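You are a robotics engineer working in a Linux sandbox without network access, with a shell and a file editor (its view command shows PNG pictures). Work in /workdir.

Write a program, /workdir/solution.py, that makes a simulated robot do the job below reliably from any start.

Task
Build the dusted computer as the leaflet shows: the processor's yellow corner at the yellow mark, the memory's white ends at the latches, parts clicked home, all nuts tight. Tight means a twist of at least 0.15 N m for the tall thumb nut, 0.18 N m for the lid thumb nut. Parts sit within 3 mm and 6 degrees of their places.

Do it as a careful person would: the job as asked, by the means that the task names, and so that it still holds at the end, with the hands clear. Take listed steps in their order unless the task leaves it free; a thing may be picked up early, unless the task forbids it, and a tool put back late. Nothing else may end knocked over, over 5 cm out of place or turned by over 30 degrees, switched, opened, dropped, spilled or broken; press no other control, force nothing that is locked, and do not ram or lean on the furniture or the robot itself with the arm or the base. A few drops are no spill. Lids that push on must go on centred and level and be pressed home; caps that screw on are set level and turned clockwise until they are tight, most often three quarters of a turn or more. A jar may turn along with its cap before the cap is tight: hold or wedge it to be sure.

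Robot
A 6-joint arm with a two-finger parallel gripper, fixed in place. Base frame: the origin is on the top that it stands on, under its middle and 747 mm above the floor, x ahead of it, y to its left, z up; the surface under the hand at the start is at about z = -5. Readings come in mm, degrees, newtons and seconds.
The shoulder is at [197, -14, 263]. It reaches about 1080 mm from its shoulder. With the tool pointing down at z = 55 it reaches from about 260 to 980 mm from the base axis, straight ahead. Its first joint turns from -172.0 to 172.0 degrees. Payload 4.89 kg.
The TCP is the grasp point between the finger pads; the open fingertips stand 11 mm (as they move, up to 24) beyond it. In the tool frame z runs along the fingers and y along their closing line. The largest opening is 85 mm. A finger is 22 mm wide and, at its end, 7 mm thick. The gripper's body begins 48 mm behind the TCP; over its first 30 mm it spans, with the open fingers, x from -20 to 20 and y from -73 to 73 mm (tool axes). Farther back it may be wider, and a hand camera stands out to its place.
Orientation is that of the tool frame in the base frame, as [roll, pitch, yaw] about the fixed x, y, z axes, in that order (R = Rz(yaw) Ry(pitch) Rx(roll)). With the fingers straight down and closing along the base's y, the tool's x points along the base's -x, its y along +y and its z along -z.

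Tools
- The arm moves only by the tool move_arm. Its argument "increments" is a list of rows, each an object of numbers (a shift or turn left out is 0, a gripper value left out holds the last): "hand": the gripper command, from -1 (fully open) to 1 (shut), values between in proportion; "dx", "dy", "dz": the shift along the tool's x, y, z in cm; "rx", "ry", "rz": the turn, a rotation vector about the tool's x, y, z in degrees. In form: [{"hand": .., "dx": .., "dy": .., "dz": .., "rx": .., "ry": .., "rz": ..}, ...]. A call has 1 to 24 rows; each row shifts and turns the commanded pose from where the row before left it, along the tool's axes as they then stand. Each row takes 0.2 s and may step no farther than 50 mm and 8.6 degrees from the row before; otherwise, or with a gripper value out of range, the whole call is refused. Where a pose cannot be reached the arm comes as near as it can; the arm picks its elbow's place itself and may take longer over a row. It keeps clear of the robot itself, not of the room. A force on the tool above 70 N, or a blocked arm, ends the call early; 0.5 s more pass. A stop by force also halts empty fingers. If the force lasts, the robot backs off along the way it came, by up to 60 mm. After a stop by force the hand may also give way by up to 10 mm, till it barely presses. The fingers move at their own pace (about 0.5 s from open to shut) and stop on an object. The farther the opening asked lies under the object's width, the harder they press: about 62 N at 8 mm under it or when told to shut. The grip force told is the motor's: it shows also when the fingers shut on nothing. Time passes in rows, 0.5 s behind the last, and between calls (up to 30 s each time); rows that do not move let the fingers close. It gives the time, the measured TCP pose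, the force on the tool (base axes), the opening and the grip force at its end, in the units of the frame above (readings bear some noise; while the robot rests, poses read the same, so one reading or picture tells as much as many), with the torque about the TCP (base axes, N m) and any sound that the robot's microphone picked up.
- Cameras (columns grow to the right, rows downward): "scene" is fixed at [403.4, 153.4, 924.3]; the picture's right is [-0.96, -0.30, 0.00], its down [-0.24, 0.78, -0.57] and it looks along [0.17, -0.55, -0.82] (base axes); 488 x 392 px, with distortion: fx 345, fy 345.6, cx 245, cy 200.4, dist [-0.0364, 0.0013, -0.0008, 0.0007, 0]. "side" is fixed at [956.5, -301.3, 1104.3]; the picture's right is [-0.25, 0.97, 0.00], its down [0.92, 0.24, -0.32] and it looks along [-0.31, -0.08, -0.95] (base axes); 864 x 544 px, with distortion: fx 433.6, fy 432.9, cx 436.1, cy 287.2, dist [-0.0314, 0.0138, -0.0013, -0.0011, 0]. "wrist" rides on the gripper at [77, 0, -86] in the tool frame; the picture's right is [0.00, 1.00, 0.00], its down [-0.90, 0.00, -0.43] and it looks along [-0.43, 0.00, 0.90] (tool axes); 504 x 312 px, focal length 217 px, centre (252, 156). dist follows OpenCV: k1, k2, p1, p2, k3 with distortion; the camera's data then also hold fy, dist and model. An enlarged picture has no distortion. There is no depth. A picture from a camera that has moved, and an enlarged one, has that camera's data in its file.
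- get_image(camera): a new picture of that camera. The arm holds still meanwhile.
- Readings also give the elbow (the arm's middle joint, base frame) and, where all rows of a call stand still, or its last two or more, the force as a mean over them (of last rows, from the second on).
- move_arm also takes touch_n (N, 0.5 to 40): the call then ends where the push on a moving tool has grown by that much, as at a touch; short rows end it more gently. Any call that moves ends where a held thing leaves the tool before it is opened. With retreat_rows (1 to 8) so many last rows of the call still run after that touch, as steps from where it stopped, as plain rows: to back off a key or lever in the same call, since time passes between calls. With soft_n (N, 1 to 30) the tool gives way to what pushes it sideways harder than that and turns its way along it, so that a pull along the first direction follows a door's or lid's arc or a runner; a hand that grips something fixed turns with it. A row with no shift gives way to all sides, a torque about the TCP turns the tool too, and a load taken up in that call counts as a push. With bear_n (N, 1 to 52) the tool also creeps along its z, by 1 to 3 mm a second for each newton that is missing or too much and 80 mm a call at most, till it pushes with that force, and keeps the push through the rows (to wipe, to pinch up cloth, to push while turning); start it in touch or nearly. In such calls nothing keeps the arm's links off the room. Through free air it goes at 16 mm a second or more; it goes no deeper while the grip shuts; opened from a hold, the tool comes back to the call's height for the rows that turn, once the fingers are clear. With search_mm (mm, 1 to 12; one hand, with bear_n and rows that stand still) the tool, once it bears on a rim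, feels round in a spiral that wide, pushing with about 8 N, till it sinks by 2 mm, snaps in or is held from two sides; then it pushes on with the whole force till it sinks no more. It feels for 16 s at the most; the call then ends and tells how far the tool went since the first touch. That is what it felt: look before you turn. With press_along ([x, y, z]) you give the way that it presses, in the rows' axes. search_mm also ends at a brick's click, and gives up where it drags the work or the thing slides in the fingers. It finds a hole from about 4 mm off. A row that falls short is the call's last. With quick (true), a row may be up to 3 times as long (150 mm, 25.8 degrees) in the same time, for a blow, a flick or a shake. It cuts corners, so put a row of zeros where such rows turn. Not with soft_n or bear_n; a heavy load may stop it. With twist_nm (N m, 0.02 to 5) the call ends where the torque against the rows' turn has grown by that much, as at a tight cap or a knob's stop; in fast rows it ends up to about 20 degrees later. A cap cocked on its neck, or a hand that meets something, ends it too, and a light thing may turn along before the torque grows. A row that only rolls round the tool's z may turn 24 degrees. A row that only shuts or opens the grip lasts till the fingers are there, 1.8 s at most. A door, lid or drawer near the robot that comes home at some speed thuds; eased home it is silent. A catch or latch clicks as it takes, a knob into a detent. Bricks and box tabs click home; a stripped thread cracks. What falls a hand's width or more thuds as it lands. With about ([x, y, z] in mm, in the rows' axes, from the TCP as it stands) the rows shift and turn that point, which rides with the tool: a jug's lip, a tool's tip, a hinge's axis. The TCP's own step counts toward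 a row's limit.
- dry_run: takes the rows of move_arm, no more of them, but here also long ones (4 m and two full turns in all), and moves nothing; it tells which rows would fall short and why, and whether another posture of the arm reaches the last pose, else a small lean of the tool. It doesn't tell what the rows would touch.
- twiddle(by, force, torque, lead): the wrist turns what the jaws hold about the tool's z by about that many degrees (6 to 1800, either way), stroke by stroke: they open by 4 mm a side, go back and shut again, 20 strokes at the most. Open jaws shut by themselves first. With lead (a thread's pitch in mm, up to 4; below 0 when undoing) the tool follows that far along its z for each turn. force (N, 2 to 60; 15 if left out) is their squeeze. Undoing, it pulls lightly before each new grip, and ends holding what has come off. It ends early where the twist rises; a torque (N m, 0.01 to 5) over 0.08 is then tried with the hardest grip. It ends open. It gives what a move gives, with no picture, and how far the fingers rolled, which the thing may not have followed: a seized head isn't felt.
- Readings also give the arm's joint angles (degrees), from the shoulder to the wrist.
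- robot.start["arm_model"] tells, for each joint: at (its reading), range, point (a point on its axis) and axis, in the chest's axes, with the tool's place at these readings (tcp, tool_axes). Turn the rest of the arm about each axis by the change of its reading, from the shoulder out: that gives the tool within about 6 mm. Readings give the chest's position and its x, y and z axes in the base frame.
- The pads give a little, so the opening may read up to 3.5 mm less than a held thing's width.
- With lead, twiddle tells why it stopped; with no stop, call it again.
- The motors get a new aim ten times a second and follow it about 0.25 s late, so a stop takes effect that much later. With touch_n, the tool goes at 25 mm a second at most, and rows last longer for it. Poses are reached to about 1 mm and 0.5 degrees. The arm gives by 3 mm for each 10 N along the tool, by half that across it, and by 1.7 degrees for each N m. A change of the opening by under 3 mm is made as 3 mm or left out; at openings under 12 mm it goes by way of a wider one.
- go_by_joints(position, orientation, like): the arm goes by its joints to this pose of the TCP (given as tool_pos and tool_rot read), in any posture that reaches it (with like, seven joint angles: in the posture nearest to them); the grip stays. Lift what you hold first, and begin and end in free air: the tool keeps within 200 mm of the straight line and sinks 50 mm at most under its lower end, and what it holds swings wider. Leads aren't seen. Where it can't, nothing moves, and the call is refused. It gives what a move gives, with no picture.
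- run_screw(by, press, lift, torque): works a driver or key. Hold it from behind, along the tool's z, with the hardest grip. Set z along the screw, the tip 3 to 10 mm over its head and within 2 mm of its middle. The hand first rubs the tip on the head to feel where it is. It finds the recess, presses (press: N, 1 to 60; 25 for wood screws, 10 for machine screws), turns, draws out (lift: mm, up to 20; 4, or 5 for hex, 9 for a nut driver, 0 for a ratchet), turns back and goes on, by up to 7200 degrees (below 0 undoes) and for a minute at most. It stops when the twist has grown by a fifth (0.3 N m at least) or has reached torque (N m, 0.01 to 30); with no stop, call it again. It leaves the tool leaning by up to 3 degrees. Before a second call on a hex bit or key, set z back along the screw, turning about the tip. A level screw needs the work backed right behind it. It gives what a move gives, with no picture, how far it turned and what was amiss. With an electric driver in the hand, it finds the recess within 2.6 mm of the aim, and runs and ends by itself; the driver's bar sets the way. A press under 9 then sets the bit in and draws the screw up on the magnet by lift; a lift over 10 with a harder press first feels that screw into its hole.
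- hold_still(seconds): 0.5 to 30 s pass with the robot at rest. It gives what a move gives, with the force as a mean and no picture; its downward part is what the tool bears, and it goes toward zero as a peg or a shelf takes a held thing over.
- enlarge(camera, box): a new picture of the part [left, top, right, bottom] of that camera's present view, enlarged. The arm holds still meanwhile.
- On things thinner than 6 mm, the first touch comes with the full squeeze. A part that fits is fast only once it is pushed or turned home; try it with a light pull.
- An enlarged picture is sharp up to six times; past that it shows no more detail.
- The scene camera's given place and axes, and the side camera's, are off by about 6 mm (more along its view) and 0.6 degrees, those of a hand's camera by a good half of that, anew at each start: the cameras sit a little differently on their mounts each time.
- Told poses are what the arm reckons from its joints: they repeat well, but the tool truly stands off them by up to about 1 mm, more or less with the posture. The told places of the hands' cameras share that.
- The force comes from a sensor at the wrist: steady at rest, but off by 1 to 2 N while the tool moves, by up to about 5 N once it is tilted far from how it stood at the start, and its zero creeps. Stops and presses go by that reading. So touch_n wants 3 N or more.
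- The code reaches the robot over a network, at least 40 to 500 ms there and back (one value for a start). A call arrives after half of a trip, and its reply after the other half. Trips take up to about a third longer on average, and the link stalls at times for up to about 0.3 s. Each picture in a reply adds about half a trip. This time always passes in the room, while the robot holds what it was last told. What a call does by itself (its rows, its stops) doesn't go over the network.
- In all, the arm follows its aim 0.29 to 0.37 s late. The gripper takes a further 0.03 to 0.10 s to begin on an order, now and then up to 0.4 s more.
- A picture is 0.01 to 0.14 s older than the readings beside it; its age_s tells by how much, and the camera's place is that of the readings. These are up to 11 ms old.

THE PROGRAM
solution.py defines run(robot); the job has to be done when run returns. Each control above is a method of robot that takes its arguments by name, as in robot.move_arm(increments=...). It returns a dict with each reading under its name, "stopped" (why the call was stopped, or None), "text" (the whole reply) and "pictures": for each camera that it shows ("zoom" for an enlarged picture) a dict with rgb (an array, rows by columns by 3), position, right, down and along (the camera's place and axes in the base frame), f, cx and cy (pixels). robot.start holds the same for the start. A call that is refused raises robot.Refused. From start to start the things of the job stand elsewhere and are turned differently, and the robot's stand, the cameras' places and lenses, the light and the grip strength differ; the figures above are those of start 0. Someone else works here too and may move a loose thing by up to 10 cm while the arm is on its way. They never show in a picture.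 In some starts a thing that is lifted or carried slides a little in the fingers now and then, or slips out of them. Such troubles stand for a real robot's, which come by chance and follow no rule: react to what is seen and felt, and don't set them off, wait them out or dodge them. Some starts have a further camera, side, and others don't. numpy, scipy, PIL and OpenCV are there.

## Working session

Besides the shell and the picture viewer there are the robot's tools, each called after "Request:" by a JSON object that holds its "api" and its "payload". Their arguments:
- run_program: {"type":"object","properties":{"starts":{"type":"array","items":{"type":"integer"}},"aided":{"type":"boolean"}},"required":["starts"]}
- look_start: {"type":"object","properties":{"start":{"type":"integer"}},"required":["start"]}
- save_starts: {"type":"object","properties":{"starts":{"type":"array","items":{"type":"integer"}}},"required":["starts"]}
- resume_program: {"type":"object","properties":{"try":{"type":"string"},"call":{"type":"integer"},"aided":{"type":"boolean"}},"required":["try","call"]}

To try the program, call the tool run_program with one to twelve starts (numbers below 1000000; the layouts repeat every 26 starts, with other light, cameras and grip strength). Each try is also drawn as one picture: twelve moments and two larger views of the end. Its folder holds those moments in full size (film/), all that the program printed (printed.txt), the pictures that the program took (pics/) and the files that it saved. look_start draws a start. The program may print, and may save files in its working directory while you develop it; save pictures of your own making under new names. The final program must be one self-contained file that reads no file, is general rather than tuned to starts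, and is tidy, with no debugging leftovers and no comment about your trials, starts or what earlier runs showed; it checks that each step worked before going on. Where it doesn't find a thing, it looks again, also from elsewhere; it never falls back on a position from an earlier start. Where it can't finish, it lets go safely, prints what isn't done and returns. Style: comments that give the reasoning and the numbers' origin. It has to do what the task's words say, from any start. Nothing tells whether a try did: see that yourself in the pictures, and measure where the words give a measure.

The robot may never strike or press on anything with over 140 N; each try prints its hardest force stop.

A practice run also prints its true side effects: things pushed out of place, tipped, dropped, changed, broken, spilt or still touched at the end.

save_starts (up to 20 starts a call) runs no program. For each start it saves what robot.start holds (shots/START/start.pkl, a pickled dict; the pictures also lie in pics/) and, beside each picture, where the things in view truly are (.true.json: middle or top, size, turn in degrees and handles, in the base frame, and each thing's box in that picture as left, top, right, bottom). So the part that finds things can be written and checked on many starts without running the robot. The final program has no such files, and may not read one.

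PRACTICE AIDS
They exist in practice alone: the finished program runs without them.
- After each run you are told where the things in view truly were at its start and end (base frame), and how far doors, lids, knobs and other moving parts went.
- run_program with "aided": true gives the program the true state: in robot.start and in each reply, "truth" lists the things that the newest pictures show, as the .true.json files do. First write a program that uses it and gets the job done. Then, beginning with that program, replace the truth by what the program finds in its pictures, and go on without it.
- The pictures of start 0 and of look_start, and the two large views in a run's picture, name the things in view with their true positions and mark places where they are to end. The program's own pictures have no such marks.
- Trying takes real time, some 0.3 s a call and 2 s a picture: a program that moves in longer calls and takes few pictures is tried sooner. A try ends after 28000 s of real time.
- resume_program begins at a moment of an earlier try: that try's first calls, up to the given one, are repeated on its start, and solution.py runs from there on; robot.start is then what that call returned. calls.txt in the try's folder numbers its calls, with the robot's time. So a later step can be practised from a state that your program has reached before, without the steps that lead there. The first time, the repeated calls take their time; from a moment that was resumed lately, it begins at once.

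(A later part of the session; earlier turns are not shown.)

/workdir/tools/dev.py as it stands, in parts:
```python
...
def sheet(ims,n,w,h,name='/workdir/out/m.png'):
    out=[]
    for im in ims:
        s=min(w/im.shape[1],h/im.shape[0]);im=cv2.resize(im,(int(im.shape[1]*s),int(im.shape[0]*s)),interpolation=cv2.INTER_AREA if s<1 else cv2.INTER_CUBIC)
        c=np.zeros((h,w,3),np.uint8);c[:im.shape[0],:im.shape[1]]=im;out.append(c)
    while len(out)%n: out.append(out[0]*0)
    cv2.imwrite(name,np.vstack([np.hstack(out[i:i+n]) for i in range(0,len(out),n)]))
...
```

View /workdir/out/m.png

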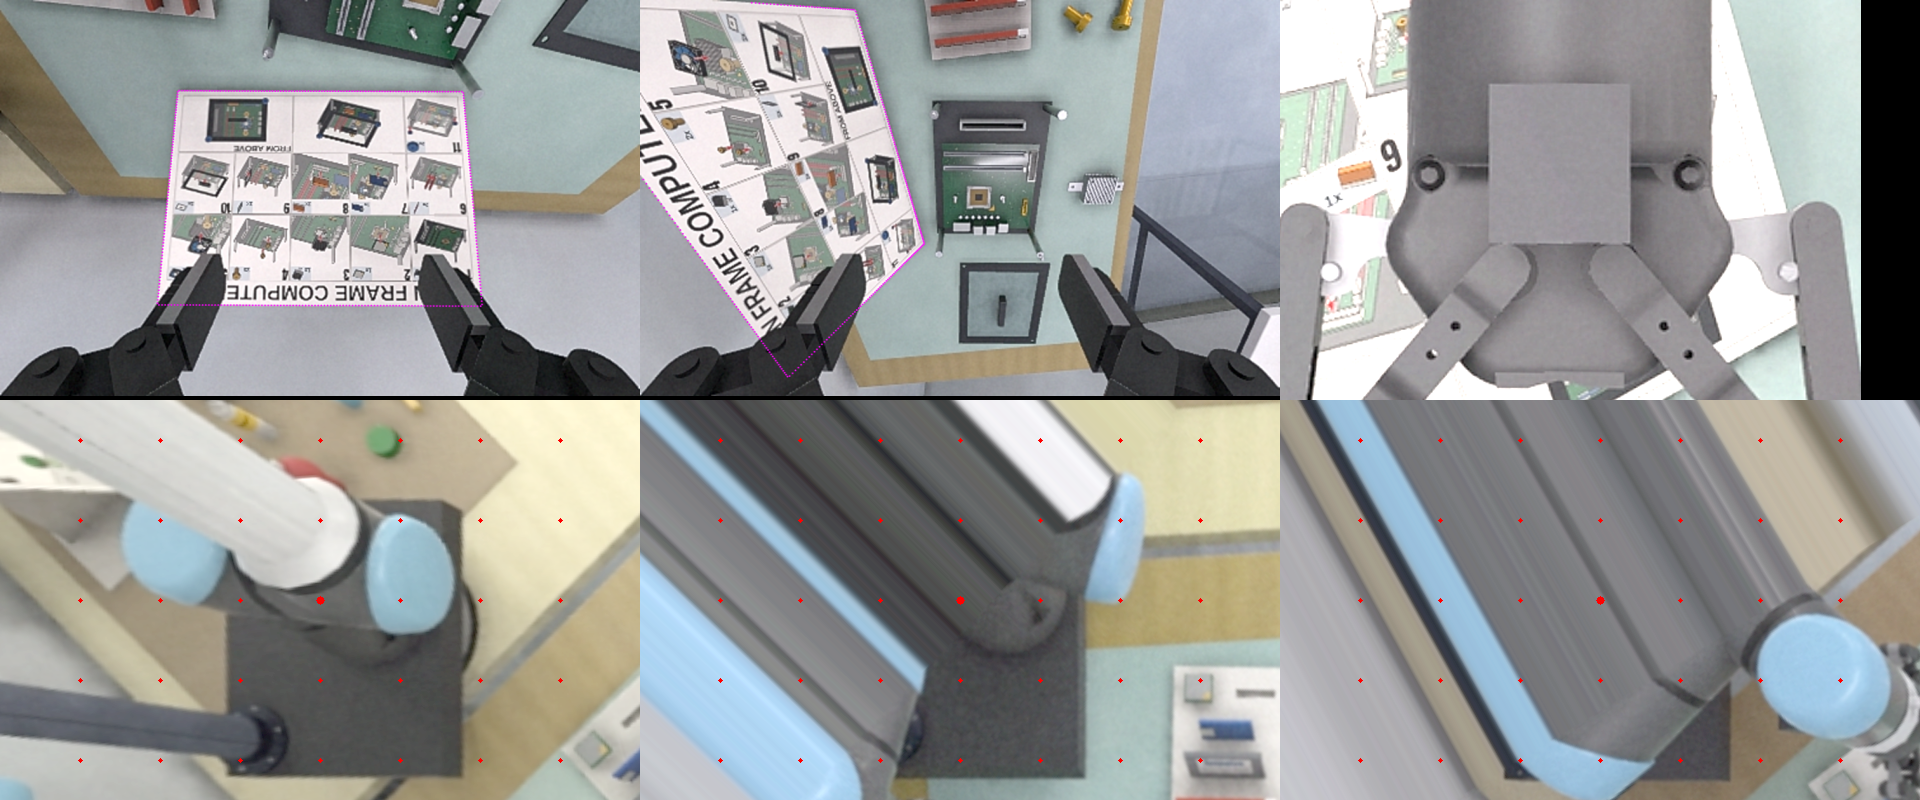

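```bash
cd /workdir; cat > src/00_head.py <<'E'
"""Build the open frame computer in the order of its leaflet.

Everything is located by fitting the kit's known shapes to the hand camera's
pictures. Each part is looked at before it is gripped, again in the hand above
its place, and once more after it has been built in.
"""

import itertools
from functools import lru_cache

import cv2
import numpy as np
from scipy.spatial.transform import Rotation


E
python3 - <<'E'
exec(open('/workdir/tools/dev.py').read())
ims=[]
for i,k in ((1,0),(1,1),(1,2),(3,1),(6,0),(8,1),(11,0),(17,0),(18,2),(20,2),(24,1),(25,1)):
    try: ims.append(np.vstack([np.hstack([cv2.imread(f'runs/008_start{i}/s{k}_{j}{c}.png') for c in range(3)]) for j in range(2)]))
    except Exception as e: print(i,k)
sheet(ims,3,640,266)
E
```

```text
(no output)
```

View /workdir/out/m.png

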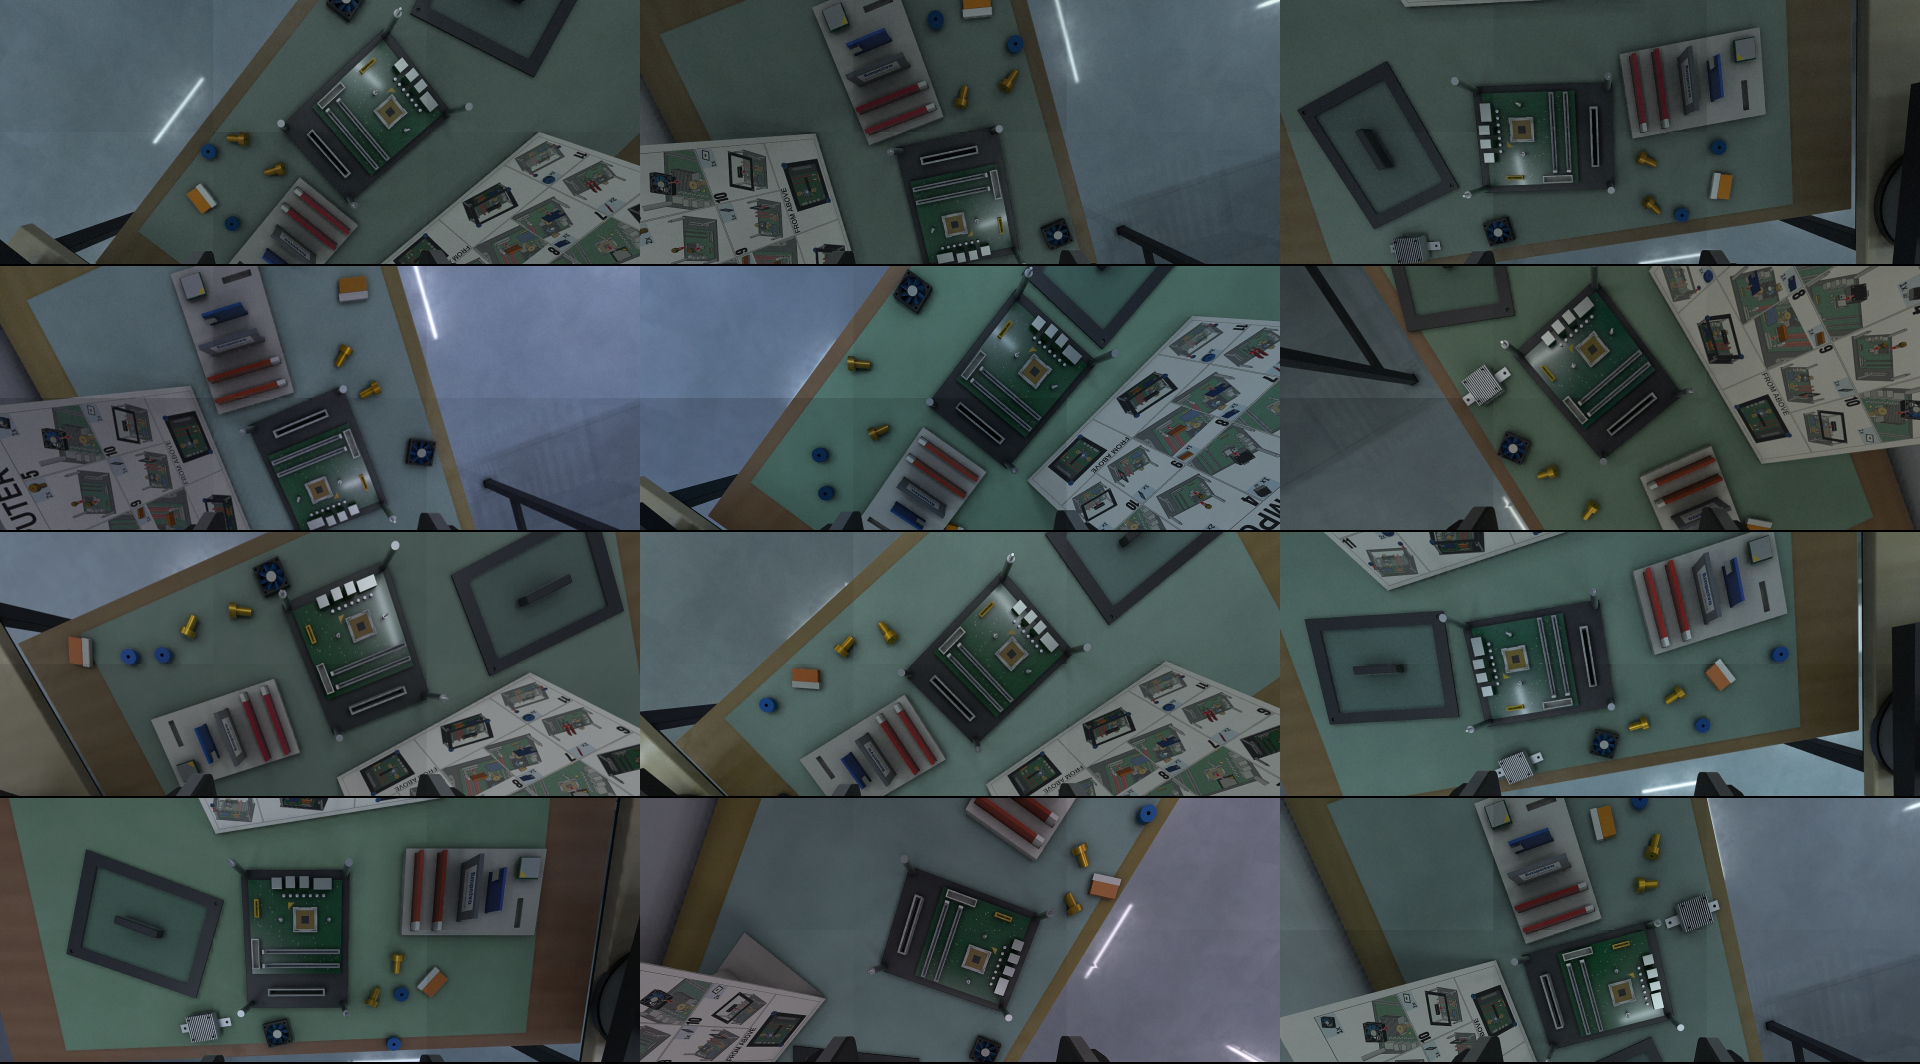

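```bash
cd /workdir && ls -la . src tools exp && cat src/00_head.py src/10_geometry.py src/20_shape.py
```

```text
.:
total 52
drwxr-xr-x 10 agent agent 4096 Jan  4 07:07 .
drwxr-xr-x 22 root  root  4096 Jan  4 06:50 ..
drwxr-xr-x  2 agent agent 4096 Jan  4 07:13 exp
drwxr-xr-x  2 agent agent 4096 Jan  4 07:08 out
drwxr-xr-x  2 agent agent 4096 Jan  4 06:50 pics
drwxr-xr-x 18 agent agent 4096 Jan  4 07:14 runs
drwxr-xr-x 36 agent agent 4096 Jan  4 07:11 shots
-rw-r--r--  1 agent agent 6645 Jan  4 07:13 solution.py
drwxr-xr-x  2 agent agent 4096 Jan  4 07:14 src
drwxr-xr-x  3 agent agent 4096 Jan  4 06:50 start0
drwxr-xr-x  2 agent agent 4096 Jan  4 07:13 tools

exp:
total 32
drwxr-xr-x  2 agent agent 4096 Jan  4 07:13 .
drwxr-xr-x 10 agent agent 4096 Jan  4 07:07 ..
-rw-r--r--  1 agent agent 5502 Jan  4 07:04 base.py
-rw-r--r--  1 agent agent  840 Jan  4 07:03 e1.py
-rw-r--r--  1 agent agent 1869 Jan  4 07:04 e2.py
-rw-r--r--  1 agent agent 1416 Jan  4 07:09 e3.py
-rw-r--r--  1 agent agent 1143 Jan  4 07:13 e4.py

src:
total 52
drwxr-xr-x  2 agent agent 4096 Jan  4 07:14 .
drwxr-xr-x 10 agent agent 4096 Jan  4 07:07 ..
-rw-r--r--  1 agent agent  404 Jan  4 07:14 00_head.py
-rw-r--r--  1 agent agent 1732 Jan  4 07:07 10_geometry.py
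-rw-r--r--  1 agent agent 4803 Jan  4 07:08 20_shape.py
-rw-r--r--  1 agent agent 7971 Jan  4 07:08 30_vision.py
-rw-r--r--  1 agent agent 2686 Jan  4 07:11 40_kinematics.py
-rw-r--r--  1 agent agent 9545 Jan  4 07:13 50_things.py
-rw-r--r--  1 agent agent 3833 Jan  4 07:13 60_arm.py

tools:
total 52
drwxr-xr-x  2 agent agent 4096 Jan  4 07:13 .
drwxr-xr-x 10 agent agent 4096 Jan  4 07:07 ..
-rw-r--r--  1 agent agent 1671 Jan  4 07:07 ba.py
-rw-r--r--  1 agent agent 3897 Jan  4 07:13 dev.py
-rw-r--r--  1 agent agent  899 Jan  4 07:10 hand.py
-rw-r--r--  1 agent agent  622 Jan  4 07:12 lay.py
-rw-r--r--  1 agent agent  676 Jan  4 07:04 m.py
-rw-r--r--  1 agent agent 2032 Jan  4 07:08 meas1.py
-rw-r--r--  1 agent agent 3511 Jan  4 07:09 meas2.py
-rw-r--r--  1 agent agent 1546 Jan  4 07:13 meas3.py
-rw-r--r--  1 agent agent  707 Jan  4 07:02 mont.py
-rw-r--r--  1 agent agent 2881 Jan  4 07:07 pick.py
-rw-r--r--  1 agent agent 1260 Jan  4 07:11 reach.py
"""Build the open frame computer in the order of its leaflet.

Everything is located by fitting the kit's known shapes to the hand camera's
pictures. Each part is looked at before it is gripped, again in the hand above
its place, and once more after it has been built in.
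"""

import itertools
from functools import lru_cache

import cv2
import numpy as np
from scipy.spatial.transform import Rotation


# ---------------------------------------------------------------- geometry
# Poses are 4x4 matrices; lengths are in mm and angles in degrees.

X, Y, Z = np.eye(3)


def pose(rotation=None, place=(0, 0, 0)):
    out = np.eye(4)
    if rotation is not None:
        out[:3, :3] = rotation
    out[:3, 3] = place
    return out


def shift(x=0.0, y=0.0, z=0.0):
    return pose(None, (x, y, z))


def turn(axis, degrees):
    return pose(cv2.Rodrigues(np.radians(degrees) * np.asarray(axis, float))[0])


def flat(x, y, z, heading):
    return shift(x, y, z) @ turn(Z, heading)


def from_twist(twist):
    """Pose from three shifts and a rotation vector."""
    return shift(*twist[:3]) @ turn(twist[3:], 1)


def to_twist(T):
    return np.r_[T[:3, 3], np.degrees(Rotation.from_matrix(T[:3, :3]).as_rotvec())]


def inv(T):
    return pose(T[:3, :3].T, -T[:3, :3].T @ T[:3, 3])


def apply(T, points):
    return np.asarray(points, float) @ T[:3, :3].T + T[:3, 3]


def norm(v):
    return np.linalg.norm(v, axis=-1)


def bearing(v):
    return np.degrees(np.arctan2(v[1], v[0]))


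def wrap(degrees, period=360):
    return (degrees + period / 2) % period - period / 2


def angle_between(a, b):
    return np.degrees(np.arctan2(norm(np.cross(a, b)), np.dot(a, b)))


def apart(A, B):
    """Distance and angle between two poses."""
    twist = to_twist(inv(A) @ B)
    return norm(twist[:3]), norm(twist[3:])


def blend(A, B, share):
    return A @ from_twist(share * to_twist(inv(A) @ B))


def level(T):
    """The same place and heading with z straight up."""
    return flat(*T[:3, 3], bearing(T[:3, 0]))


def lattice(*axes):
    return np.stack(np.meshgrid(*axes, indexing="ij"), -1).reshape(-1, len(axes)).astype(float)


# ------------------------------------------------------------------ shapes

class Shape:
    """What is known of a thing's form, in its own frame.

    Edges are what a picture shows of it. Solids (upright boxes and rods) hide
    edges and are what the hand must keep clear of. Spots are points of known
    colour that tell it from other things and tell its ends apart.
    """

    def __init__(self, spacing):
        self.spacing = spacing
        self.points, self.tangents = np.zeros((0, 3)), np.zeros((0, 3))
        self.solids, self.barrels, self.spots = [], [], []

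    def _add(self, points, tangents):
        self.points = np.vstack([self.points, points])
        self.tangents = np.vstack([self.tangents, np.broadcast_to(tangents, points.shape)])

    def _shares(self, length, least):
        count = max(least, int(length / self.spacing))
        return (np.arange(count)[:, None] + 0.5) / count

    def line(self, a, b):
        way = np.subtract(b, a)
        self._add(a + self._shares(norm(way), 1) * way, way / norm(way))

    def loop(self, corners):
        for a, b in zip(corners, corners[1:] + corners[:1]):
            self.line(a, b)

    def rect(self, x, y, size_x, size_y, z):
        self.loop([(x + i * size_x / 2, y + j * size_y / 2, z) for i, j in CORNERS])

    def ring(self, x, y, radius, z):
        angle = 2 * np.pi * self._shares(2 * np.pi * radius, 10)
        self._add((x, y, z) + radius * (np.cos(angle) * X + np.sin(angle) * Y),
                  np.cos(angle) * Y - np.sin(angle) * X)

    def solid(self, x, y, size_x, size_y, foot, top, is_round=False):
        self.solids.append((np.array([x, y, (foot + top) / 2]),
                            np.array([size_x, size_y, top - foot]) / 2, is_round))

    def box(self, x, y, size_x, size_y, foot, top, top_only=False):
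        self.solid(x, y, size_x, size_y, foot, top)
        self.rect(x, y, size_x, size_y, top)
        if not top_only:
            self.rect(x, y, size_x, size_y, foot)
            for i, j in CORNERS:
                corner = (x + i * size_x / 2, y + j * size_y / 2)
                self.line(corner + (foot,), corner + (top,))

    def rod(self, x, y, radius, foot, top, top_only=False):
        self.solid(x, y, 2 * radius, 2 * radius, foot, top, True)
        self.ring(x, y, radius, top)
        if not top_only:
            self.ring(x, y, radius, foot)
            self.barrels.append((x, y, radius, foot, top))

    def spot(self, colour, *points):
        self.spots += [(colour, np.array(point, float)) for point in points]

    def outline(self, eye):
        """Edge points and tangents for an eye; a rod's flanks depend on where that is."""
        points, tangents = [self.points], [self.tangents]
        for x, y, radius, foot, top in self.barrels:
            sight = eye[:2] - (x, y)
            for side in (-1, 1):
                angle = np.arctan2(sight[1], sight[0]) + side * np.arccos(min(1, radius / norm(sight)))
                start = np.array([x + radius * np.cos(angle), y + radius * np.sin(angle), foot])
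                points.append(start + self._shares(top - foot, 2) * (top - foot) * Z)
                tangents.append(np.broadcast_to(Z, points[-1].shape))
        return np.vstack(points), np.vstack(tangents)

    def hides(self, points, eye, grow=-0.12):
        """Which points a solid hides. Solids are shrunk a hair so as not to hide their own rims."""
        hidden = np.zeros(len(points), bool)
        sight = eye - points
        sight[abs(sight) < 1e-9] = 1e-9
        for middle, half, is_round in self.solids:
            start = points - middle
            a, b = (-half - grow - start) / sight, (half + grow - start) / sight
            enter, leave = np.minimum(a, b).max(1), np.maximum(a, b).min(1)
            if is_round:
                square = (sight[:, :2] ** 2).sum(1)
                nearest = -(start[:, :2] * sight[:, :2]).sum(1) / square
                chord = nearest ** 2 - ((start[:, :2] ** 2).sum(1) - (half[0] + grow) ** 2) / square
                chord = np.sqrt(np.maximum(chord, 0))
                enter, leave = np.maximum(enter, nearest - chord), np.minimum(leave, nearest + chord)
            hidden |= np.maximum(enter, 0) < np.minimum(leave, 1)
        return hidden

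    def distance(self, points):
        """Distance of each point from the nearest solid, below zero inside."""
        least = np.full(len(points), np.inf)
        for middle, half, is_round in self.solids:
            over = abs(points - middle) - half
            if is_round:
                over = np.c_[norm((points - middle)[:, :2]) - half[0], over[:, 2]]
            least = np.minimum(least, norm(np.maximum(over, 0)) + np.minimum(over.max(1), 0))
        return least


CORNERS = ((1, 1), (-1, 1), (-1, -1), (1, -1))
```

```bash
cd /workdir && cat src/30_vision.py src/40_kinematics.py
```

```text
# ------------------------------------------------------------------ vision

def camera_pose(picture):
    axes = np.array([picture["right"], picture["down"], picture["along"]], float).T
    return pose(Rotation.from_matrix(axes).as_matrix(), picture["position"])


def sample(image, pixels):
    """Bilinear samples at an array of pixel positions (pixel centres lie at halves)."""
    flat_pixels = (pixels.reshape(-1, 2) - 0.5).astype(np.float32)
    padded = np.zeros((-(-max(len(flat_pixels), 1) // 1024) * 1024, 2), np.float32)
    padded[:len(flat_pixels)] = flat_pixels
    values = cv2.remap(image, padded.reshape(-1, 1024, 2), None, cv2.INTER_LINEAR, borderMode=cv2.BORDER_REPLICATE)
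    return values.reshape(len(padded), -1)[:len(flat_pixels)].reshape(pixels.shape[:-1] + image.shape[2:])


class Mount:
    """How a camera truly sits, against how it is told to sit."""

    def __init__(self):
        self.error = np.eye(4)


class View:
    """A picture with its camera. Blinds are (shape, pose) pairs that stand in its way."""

    def __init__(self, picture, mount, blinds=()):
        self.rgb = np.asarray(picture["rgb"])
        self.told, self.mount, self.blinds = camera_pose(picture), mount, list(blinds)
        self.focal, self.centre = picture["f"], np.array([picture["cx"], picture["cy"]])
        self.size = np.array(self.rgb.shape[1::-1])
        # The root evens out contrast between dark and bright things; the
        # scaling evens out the exposure.
        bright = max(np.percentile(self.rgb, 90), 30)
        self.tones = cv2.GaussianBlur(np.sqrt(self.rgb / bright).astype(np.float32), (0, 0), 0.7)

    @property
    def camera(self):
        return self.told @ self.mount.error

    def project(self, points, T=None, camera=None):
        to_camera = inv(self.camera if camera is None else camera)
        local = apply(to_camera if T is None else to_camera @ T, points)
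        return self.centre + self.focal * local[..., :2] / np.maximum(local[..., 2:], 1)

    def inside(self, pixels, margin=2):
        return ((pixels > margin) & (pixels < self.size - margin)).all(-1)

    def on_plane(self, pixels, height):
        """Where the sight lines through pixels meet a level plane."""
        slopes = (np.asarray(pixels, float) - self.centre) / self.focal
        rays = np.concatenate([slopes, np.ones_like(slopes[..., :1])], -1) @ self.camera[:3, :3].T
        eye = self.camera[:3, 3]
        return eye + rays * (height - eye[2]) / np.minimum(rays[..., 2:], -1e-3)

    def scale(self, point):
        """Pixels for each millimetre at a point."""
        return self.focal / max(apply(inv(self.camera), point)[2], 1)

    def sees(self, points, shape, T, others=()):
        """Which of a shape's points are in the picture with nothing before them."""
        eye = self.camera[:3, 3]
        seen = self.inside(self.project(points, T))
        seen[seen] = ~shape.hides(points[seen], apply(inv(T), eye))
        for other, place in [*self.blinds, *others]:
            seen[seen] = ~other.hides(apply(inv(place) @ T, points[seen]), apply(inv(place), eye), 0.3)
        return seen

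    def outline(self, shape, T, others=()):
        """A shape's visible edge points (own frame), their pixels and their normals in the picture."""
        points, tangents = shape.outline(apply(inv(T), self.camera[:3, 3]))
        seen = self.sees(points, shape, T, others)
        points, tangents = points[seen], tangents[seen]
        pixels = self.project(points, T)
        along = self.project(points + 0.1 * tangents, T) - pixels
        # An edge that points at the eye shrinks to a dot and has no direction.
        keep = norm(along) > 0.025 * self.scale(T[:3, 3])
        along = along[keep] / norm(along[keep])[:, None]
        return points[keep], pixels[keep], along[:, ::-1] * (1, -1)

    def edges_near(self, pixels, normals, reach):
        """The offset along each normal to the likeliest edge, and that edge's contrast."""
        steps = np.arange(-int(reach) - 2, int(reach) + 3)
        tangents = normals[:, ::-1] * (-1, 1)
        across = pixels[:, None] + steps[:, None] * normals[:, None]
        profile = sum(sample(self.tones, across + k * tangents[:, None]) for k in (-3, -1.5, 0, 1.5, 3)) / 5
        slope = norm(profile[:, 2:] - profile[:, :-2])
        left, middle, right = slope[:, :-2], slope[:, 1:-1], slope[:, 2:]
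        peaks = (middle >= left) & (middle > right)
        # Nearness counts as well as contrast, or a bold neighbour would win over the true edge.
        merit = peaks * np.sqrt(np.maximum(middle - FAINT_EDGE / 2, 0)) * np.exp(-(steps[2:-2] / reach) ** 2)
        best = np.arange(len(pixels)), merit.argmax(1)
        bend = np.minimum(left[best] - 2 * middle[best] + right[best], -1e-6)
        offset = steps[2:-2][best[1]] + np.clip(0.5 * (left[best] - right[best]) / bend, -0.5, 0.5)
        return offset, middle[best] * (merit[best] > 0)


FAINT_EDGE = 0.035  # contrast in tones over two pixels; the grain reaches about half of it


class Fit:
    """A fitted pose, with the share of its edge points that have an edge close by."""

    def __init__(self, T, support, count):
        self.T, self.support, self.count = T, support, count


def match_edges(views, shape, T, reach_mm, others):
    matches = []
    for view in views:
        points, pixels, normals = view.outline(shape, T, others)
        if len(points):
            scale = view.scale(apply(T, points.mean(0)))
            reach = max(2.0, reach_mm * scale)
            offset, contrast = view.edges_near(pixels, normals, reach)
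            weight = np.clip(contrast / FAINT_EDGE - 0.7, 0, 2) / 2
            matches.append((view, points, normals, pixels + offset[:, None] * normals, weight, reach, scale))
    return matches


def fit_edges(views, shape, guess, doubt, reach_mm, others=(), pivot=np.eye(4), mount=None):
    """Move a shape from a guessed pose till its edges lie on those in the pictures.

    doubt gives how far the guess may be off (three shifts, three turns) in the
    frame pivot, which is fixed to the shape; it holds what a picture cannot
    tell. With mount, the camera's mounting error is fitted along with it.
    """
    doubt = np.r_[doubt, MOUNT_DOUBT] if mount else np.asarray(doubt, float)
    x = np.r_[np.zeros(6), to_twist(mount.error)] if mount else np.zeros(6)

    def placed(x):
        return guess @ pivot @ from_twist(x[:6]) @ inv(pivot)

    def misses(x):
        T = placed(x)
        return np.concatenate([
            ((view.project(points, T, view.told @ from_twist(x[6:]) if mount else None) - found) * normals).sum(1)
            for view, points, normals, found, *_ in matches])

    reaches = [reach_mm]
    while reaches[-1] > 0.4:
        reaches.append(0.7 * reaches[-1])
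    for reach in reaches + reaches[-1:]:
        matches = match_edges(views, shape, placed(x), reach, others)
        if sum(len(match[1]) for match in matches) < 12:
            return Fit(guess, 0.0, 0)
        weight, width, scale = (np.concatenate([np.broadcast_to(m[k], len(m[1])) for m in matches]) for k in (4, 5, 6))
        miss = misses(x)
        slopes = np.array([(misses(x + step) - miss) / 0.01 for step in 0.01 * np.eye(len(x))]).T
        for _ in range(4):
            # Neighbouring points share their errors, so each counts as a third of the window.
            trust = weight / (1 + (miss / (0.35 * width)) ** 2) ** 2 / (0.35 * width) ** 2
            step = -np.linalg.solve(slopes.T @ (trust[:, None] * slopes) + np.diag(doubt ** -2.0),
                                    slopes.T @ (trust * miss) + x / doubt ** 2)
            x, miss = x + step, miss + slopes @ step
        if mount:
            mount.error = from_twist(x[6:])
    close = (abs(miss) < np.maximum(1.0, 0.3 * scale)) & (weight > 0.15)
    return Fit(placed(x), close.mean(), len(close))


MOUNT_DOUBT = (4, 4, 5, 0.4, 0.4, 0.4)  # a hand camera is off by a good 3 mm and 0.3 degrees


# -------------------------------------------------------------- kinematics

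class Kinematics:
    """Closed-form joint angles for the posture that the arm starts in (elbow up, wrist outward)."""

    def __init__(self, start):
        model = start["arm_model"]
        points = np.array(model["point"]) + start["chest position"]
        across = np.array(model["axis"][1])
        in_plane = points - np.outer(points @ across, across)
        self.root = points[0]
        self.upper_arm, self.forearm = norm(in_plane[3] - in_plane[1]), norm(in_plane[4] - in_plane[3])
        tcp = np.add(model["tcp"], start["chest position"])
        self.sideways = (tcp - self.root) @ across
        self.wrist = abs((tcp - points[4]) @ model["axis"][5])
        self.hand = abs((tcp - points[5]) @ model["axis"][6])
        self.low, self.high = np.array(model["range"]).T

    def solve(self, T):
        """Joint angles, the reach left over (mm) and the links as (from, to, radius); None if out of reach."""
        tool_x, _, tool_z, tcp = T[:3].T
        wrist = tcp - self.hand * tool_z - self.root
        if norm(wrist[:2]) < self.sideways + 40:
            return None
        swing = np.arctan2(wrist[1], wrist[0]) - np.arcsin(self.sideways / norm(wrist[:2]))
        out, across = np.array([np.cos(swing), np.sin(swing), 0]), np.array([-np.sin(swing), np.cos(swing), 0])
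        pitch = np.arctan2(-tool_z @ out, -tool_z[2])
        link = np.cos(pitch) * out - np.sin(pitch) * Z
        end = wrist - self.wrist * link - self.sideways * across
        bend = (end @ end - self.upper_arm ** 2 - self.forearm ** 2) / (2 * self.upper_arm * self.forearm)
        if abs(bend) >= 1:
            return None
        elbow = np.arccos(bend)
        shoulder = np.arctan2(end @ out, end[2]) - np.arctan2(self.forearm * np.sin(elbow),
                                                              self.upper_arm + self.forearm * bend)
        roll = np.arctan2(-tool_x @ np.cross(tool_z, link), -tool_x @ link)
        joints = np.degrees([swing, shoulder, 0, elbow, shoulder + elbow - pitch, np.arccos(tool_z @ across), roll])
        if (joints < self.low).any() or (joints > self.high).any():
            return None
        knee = self.upper_arm * (np.sin(shoulder) * out + np.cos(shoulder) * Z)
        side = self.sideways * across
        links = [(side, knee + side, 60), (knee, end, 45), (end - 15 * across, end + side, 42),
                 (end + side - 15 * link, wrist, 42), (wrist - 15 * tool_z, wrist + 90 * tool_z, 42)]
        links = [(self.root + a, self.root + b, radius) for a, b, radius in links]
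        return joints, self.upper_arm + self.forearm - norm(end), links
```

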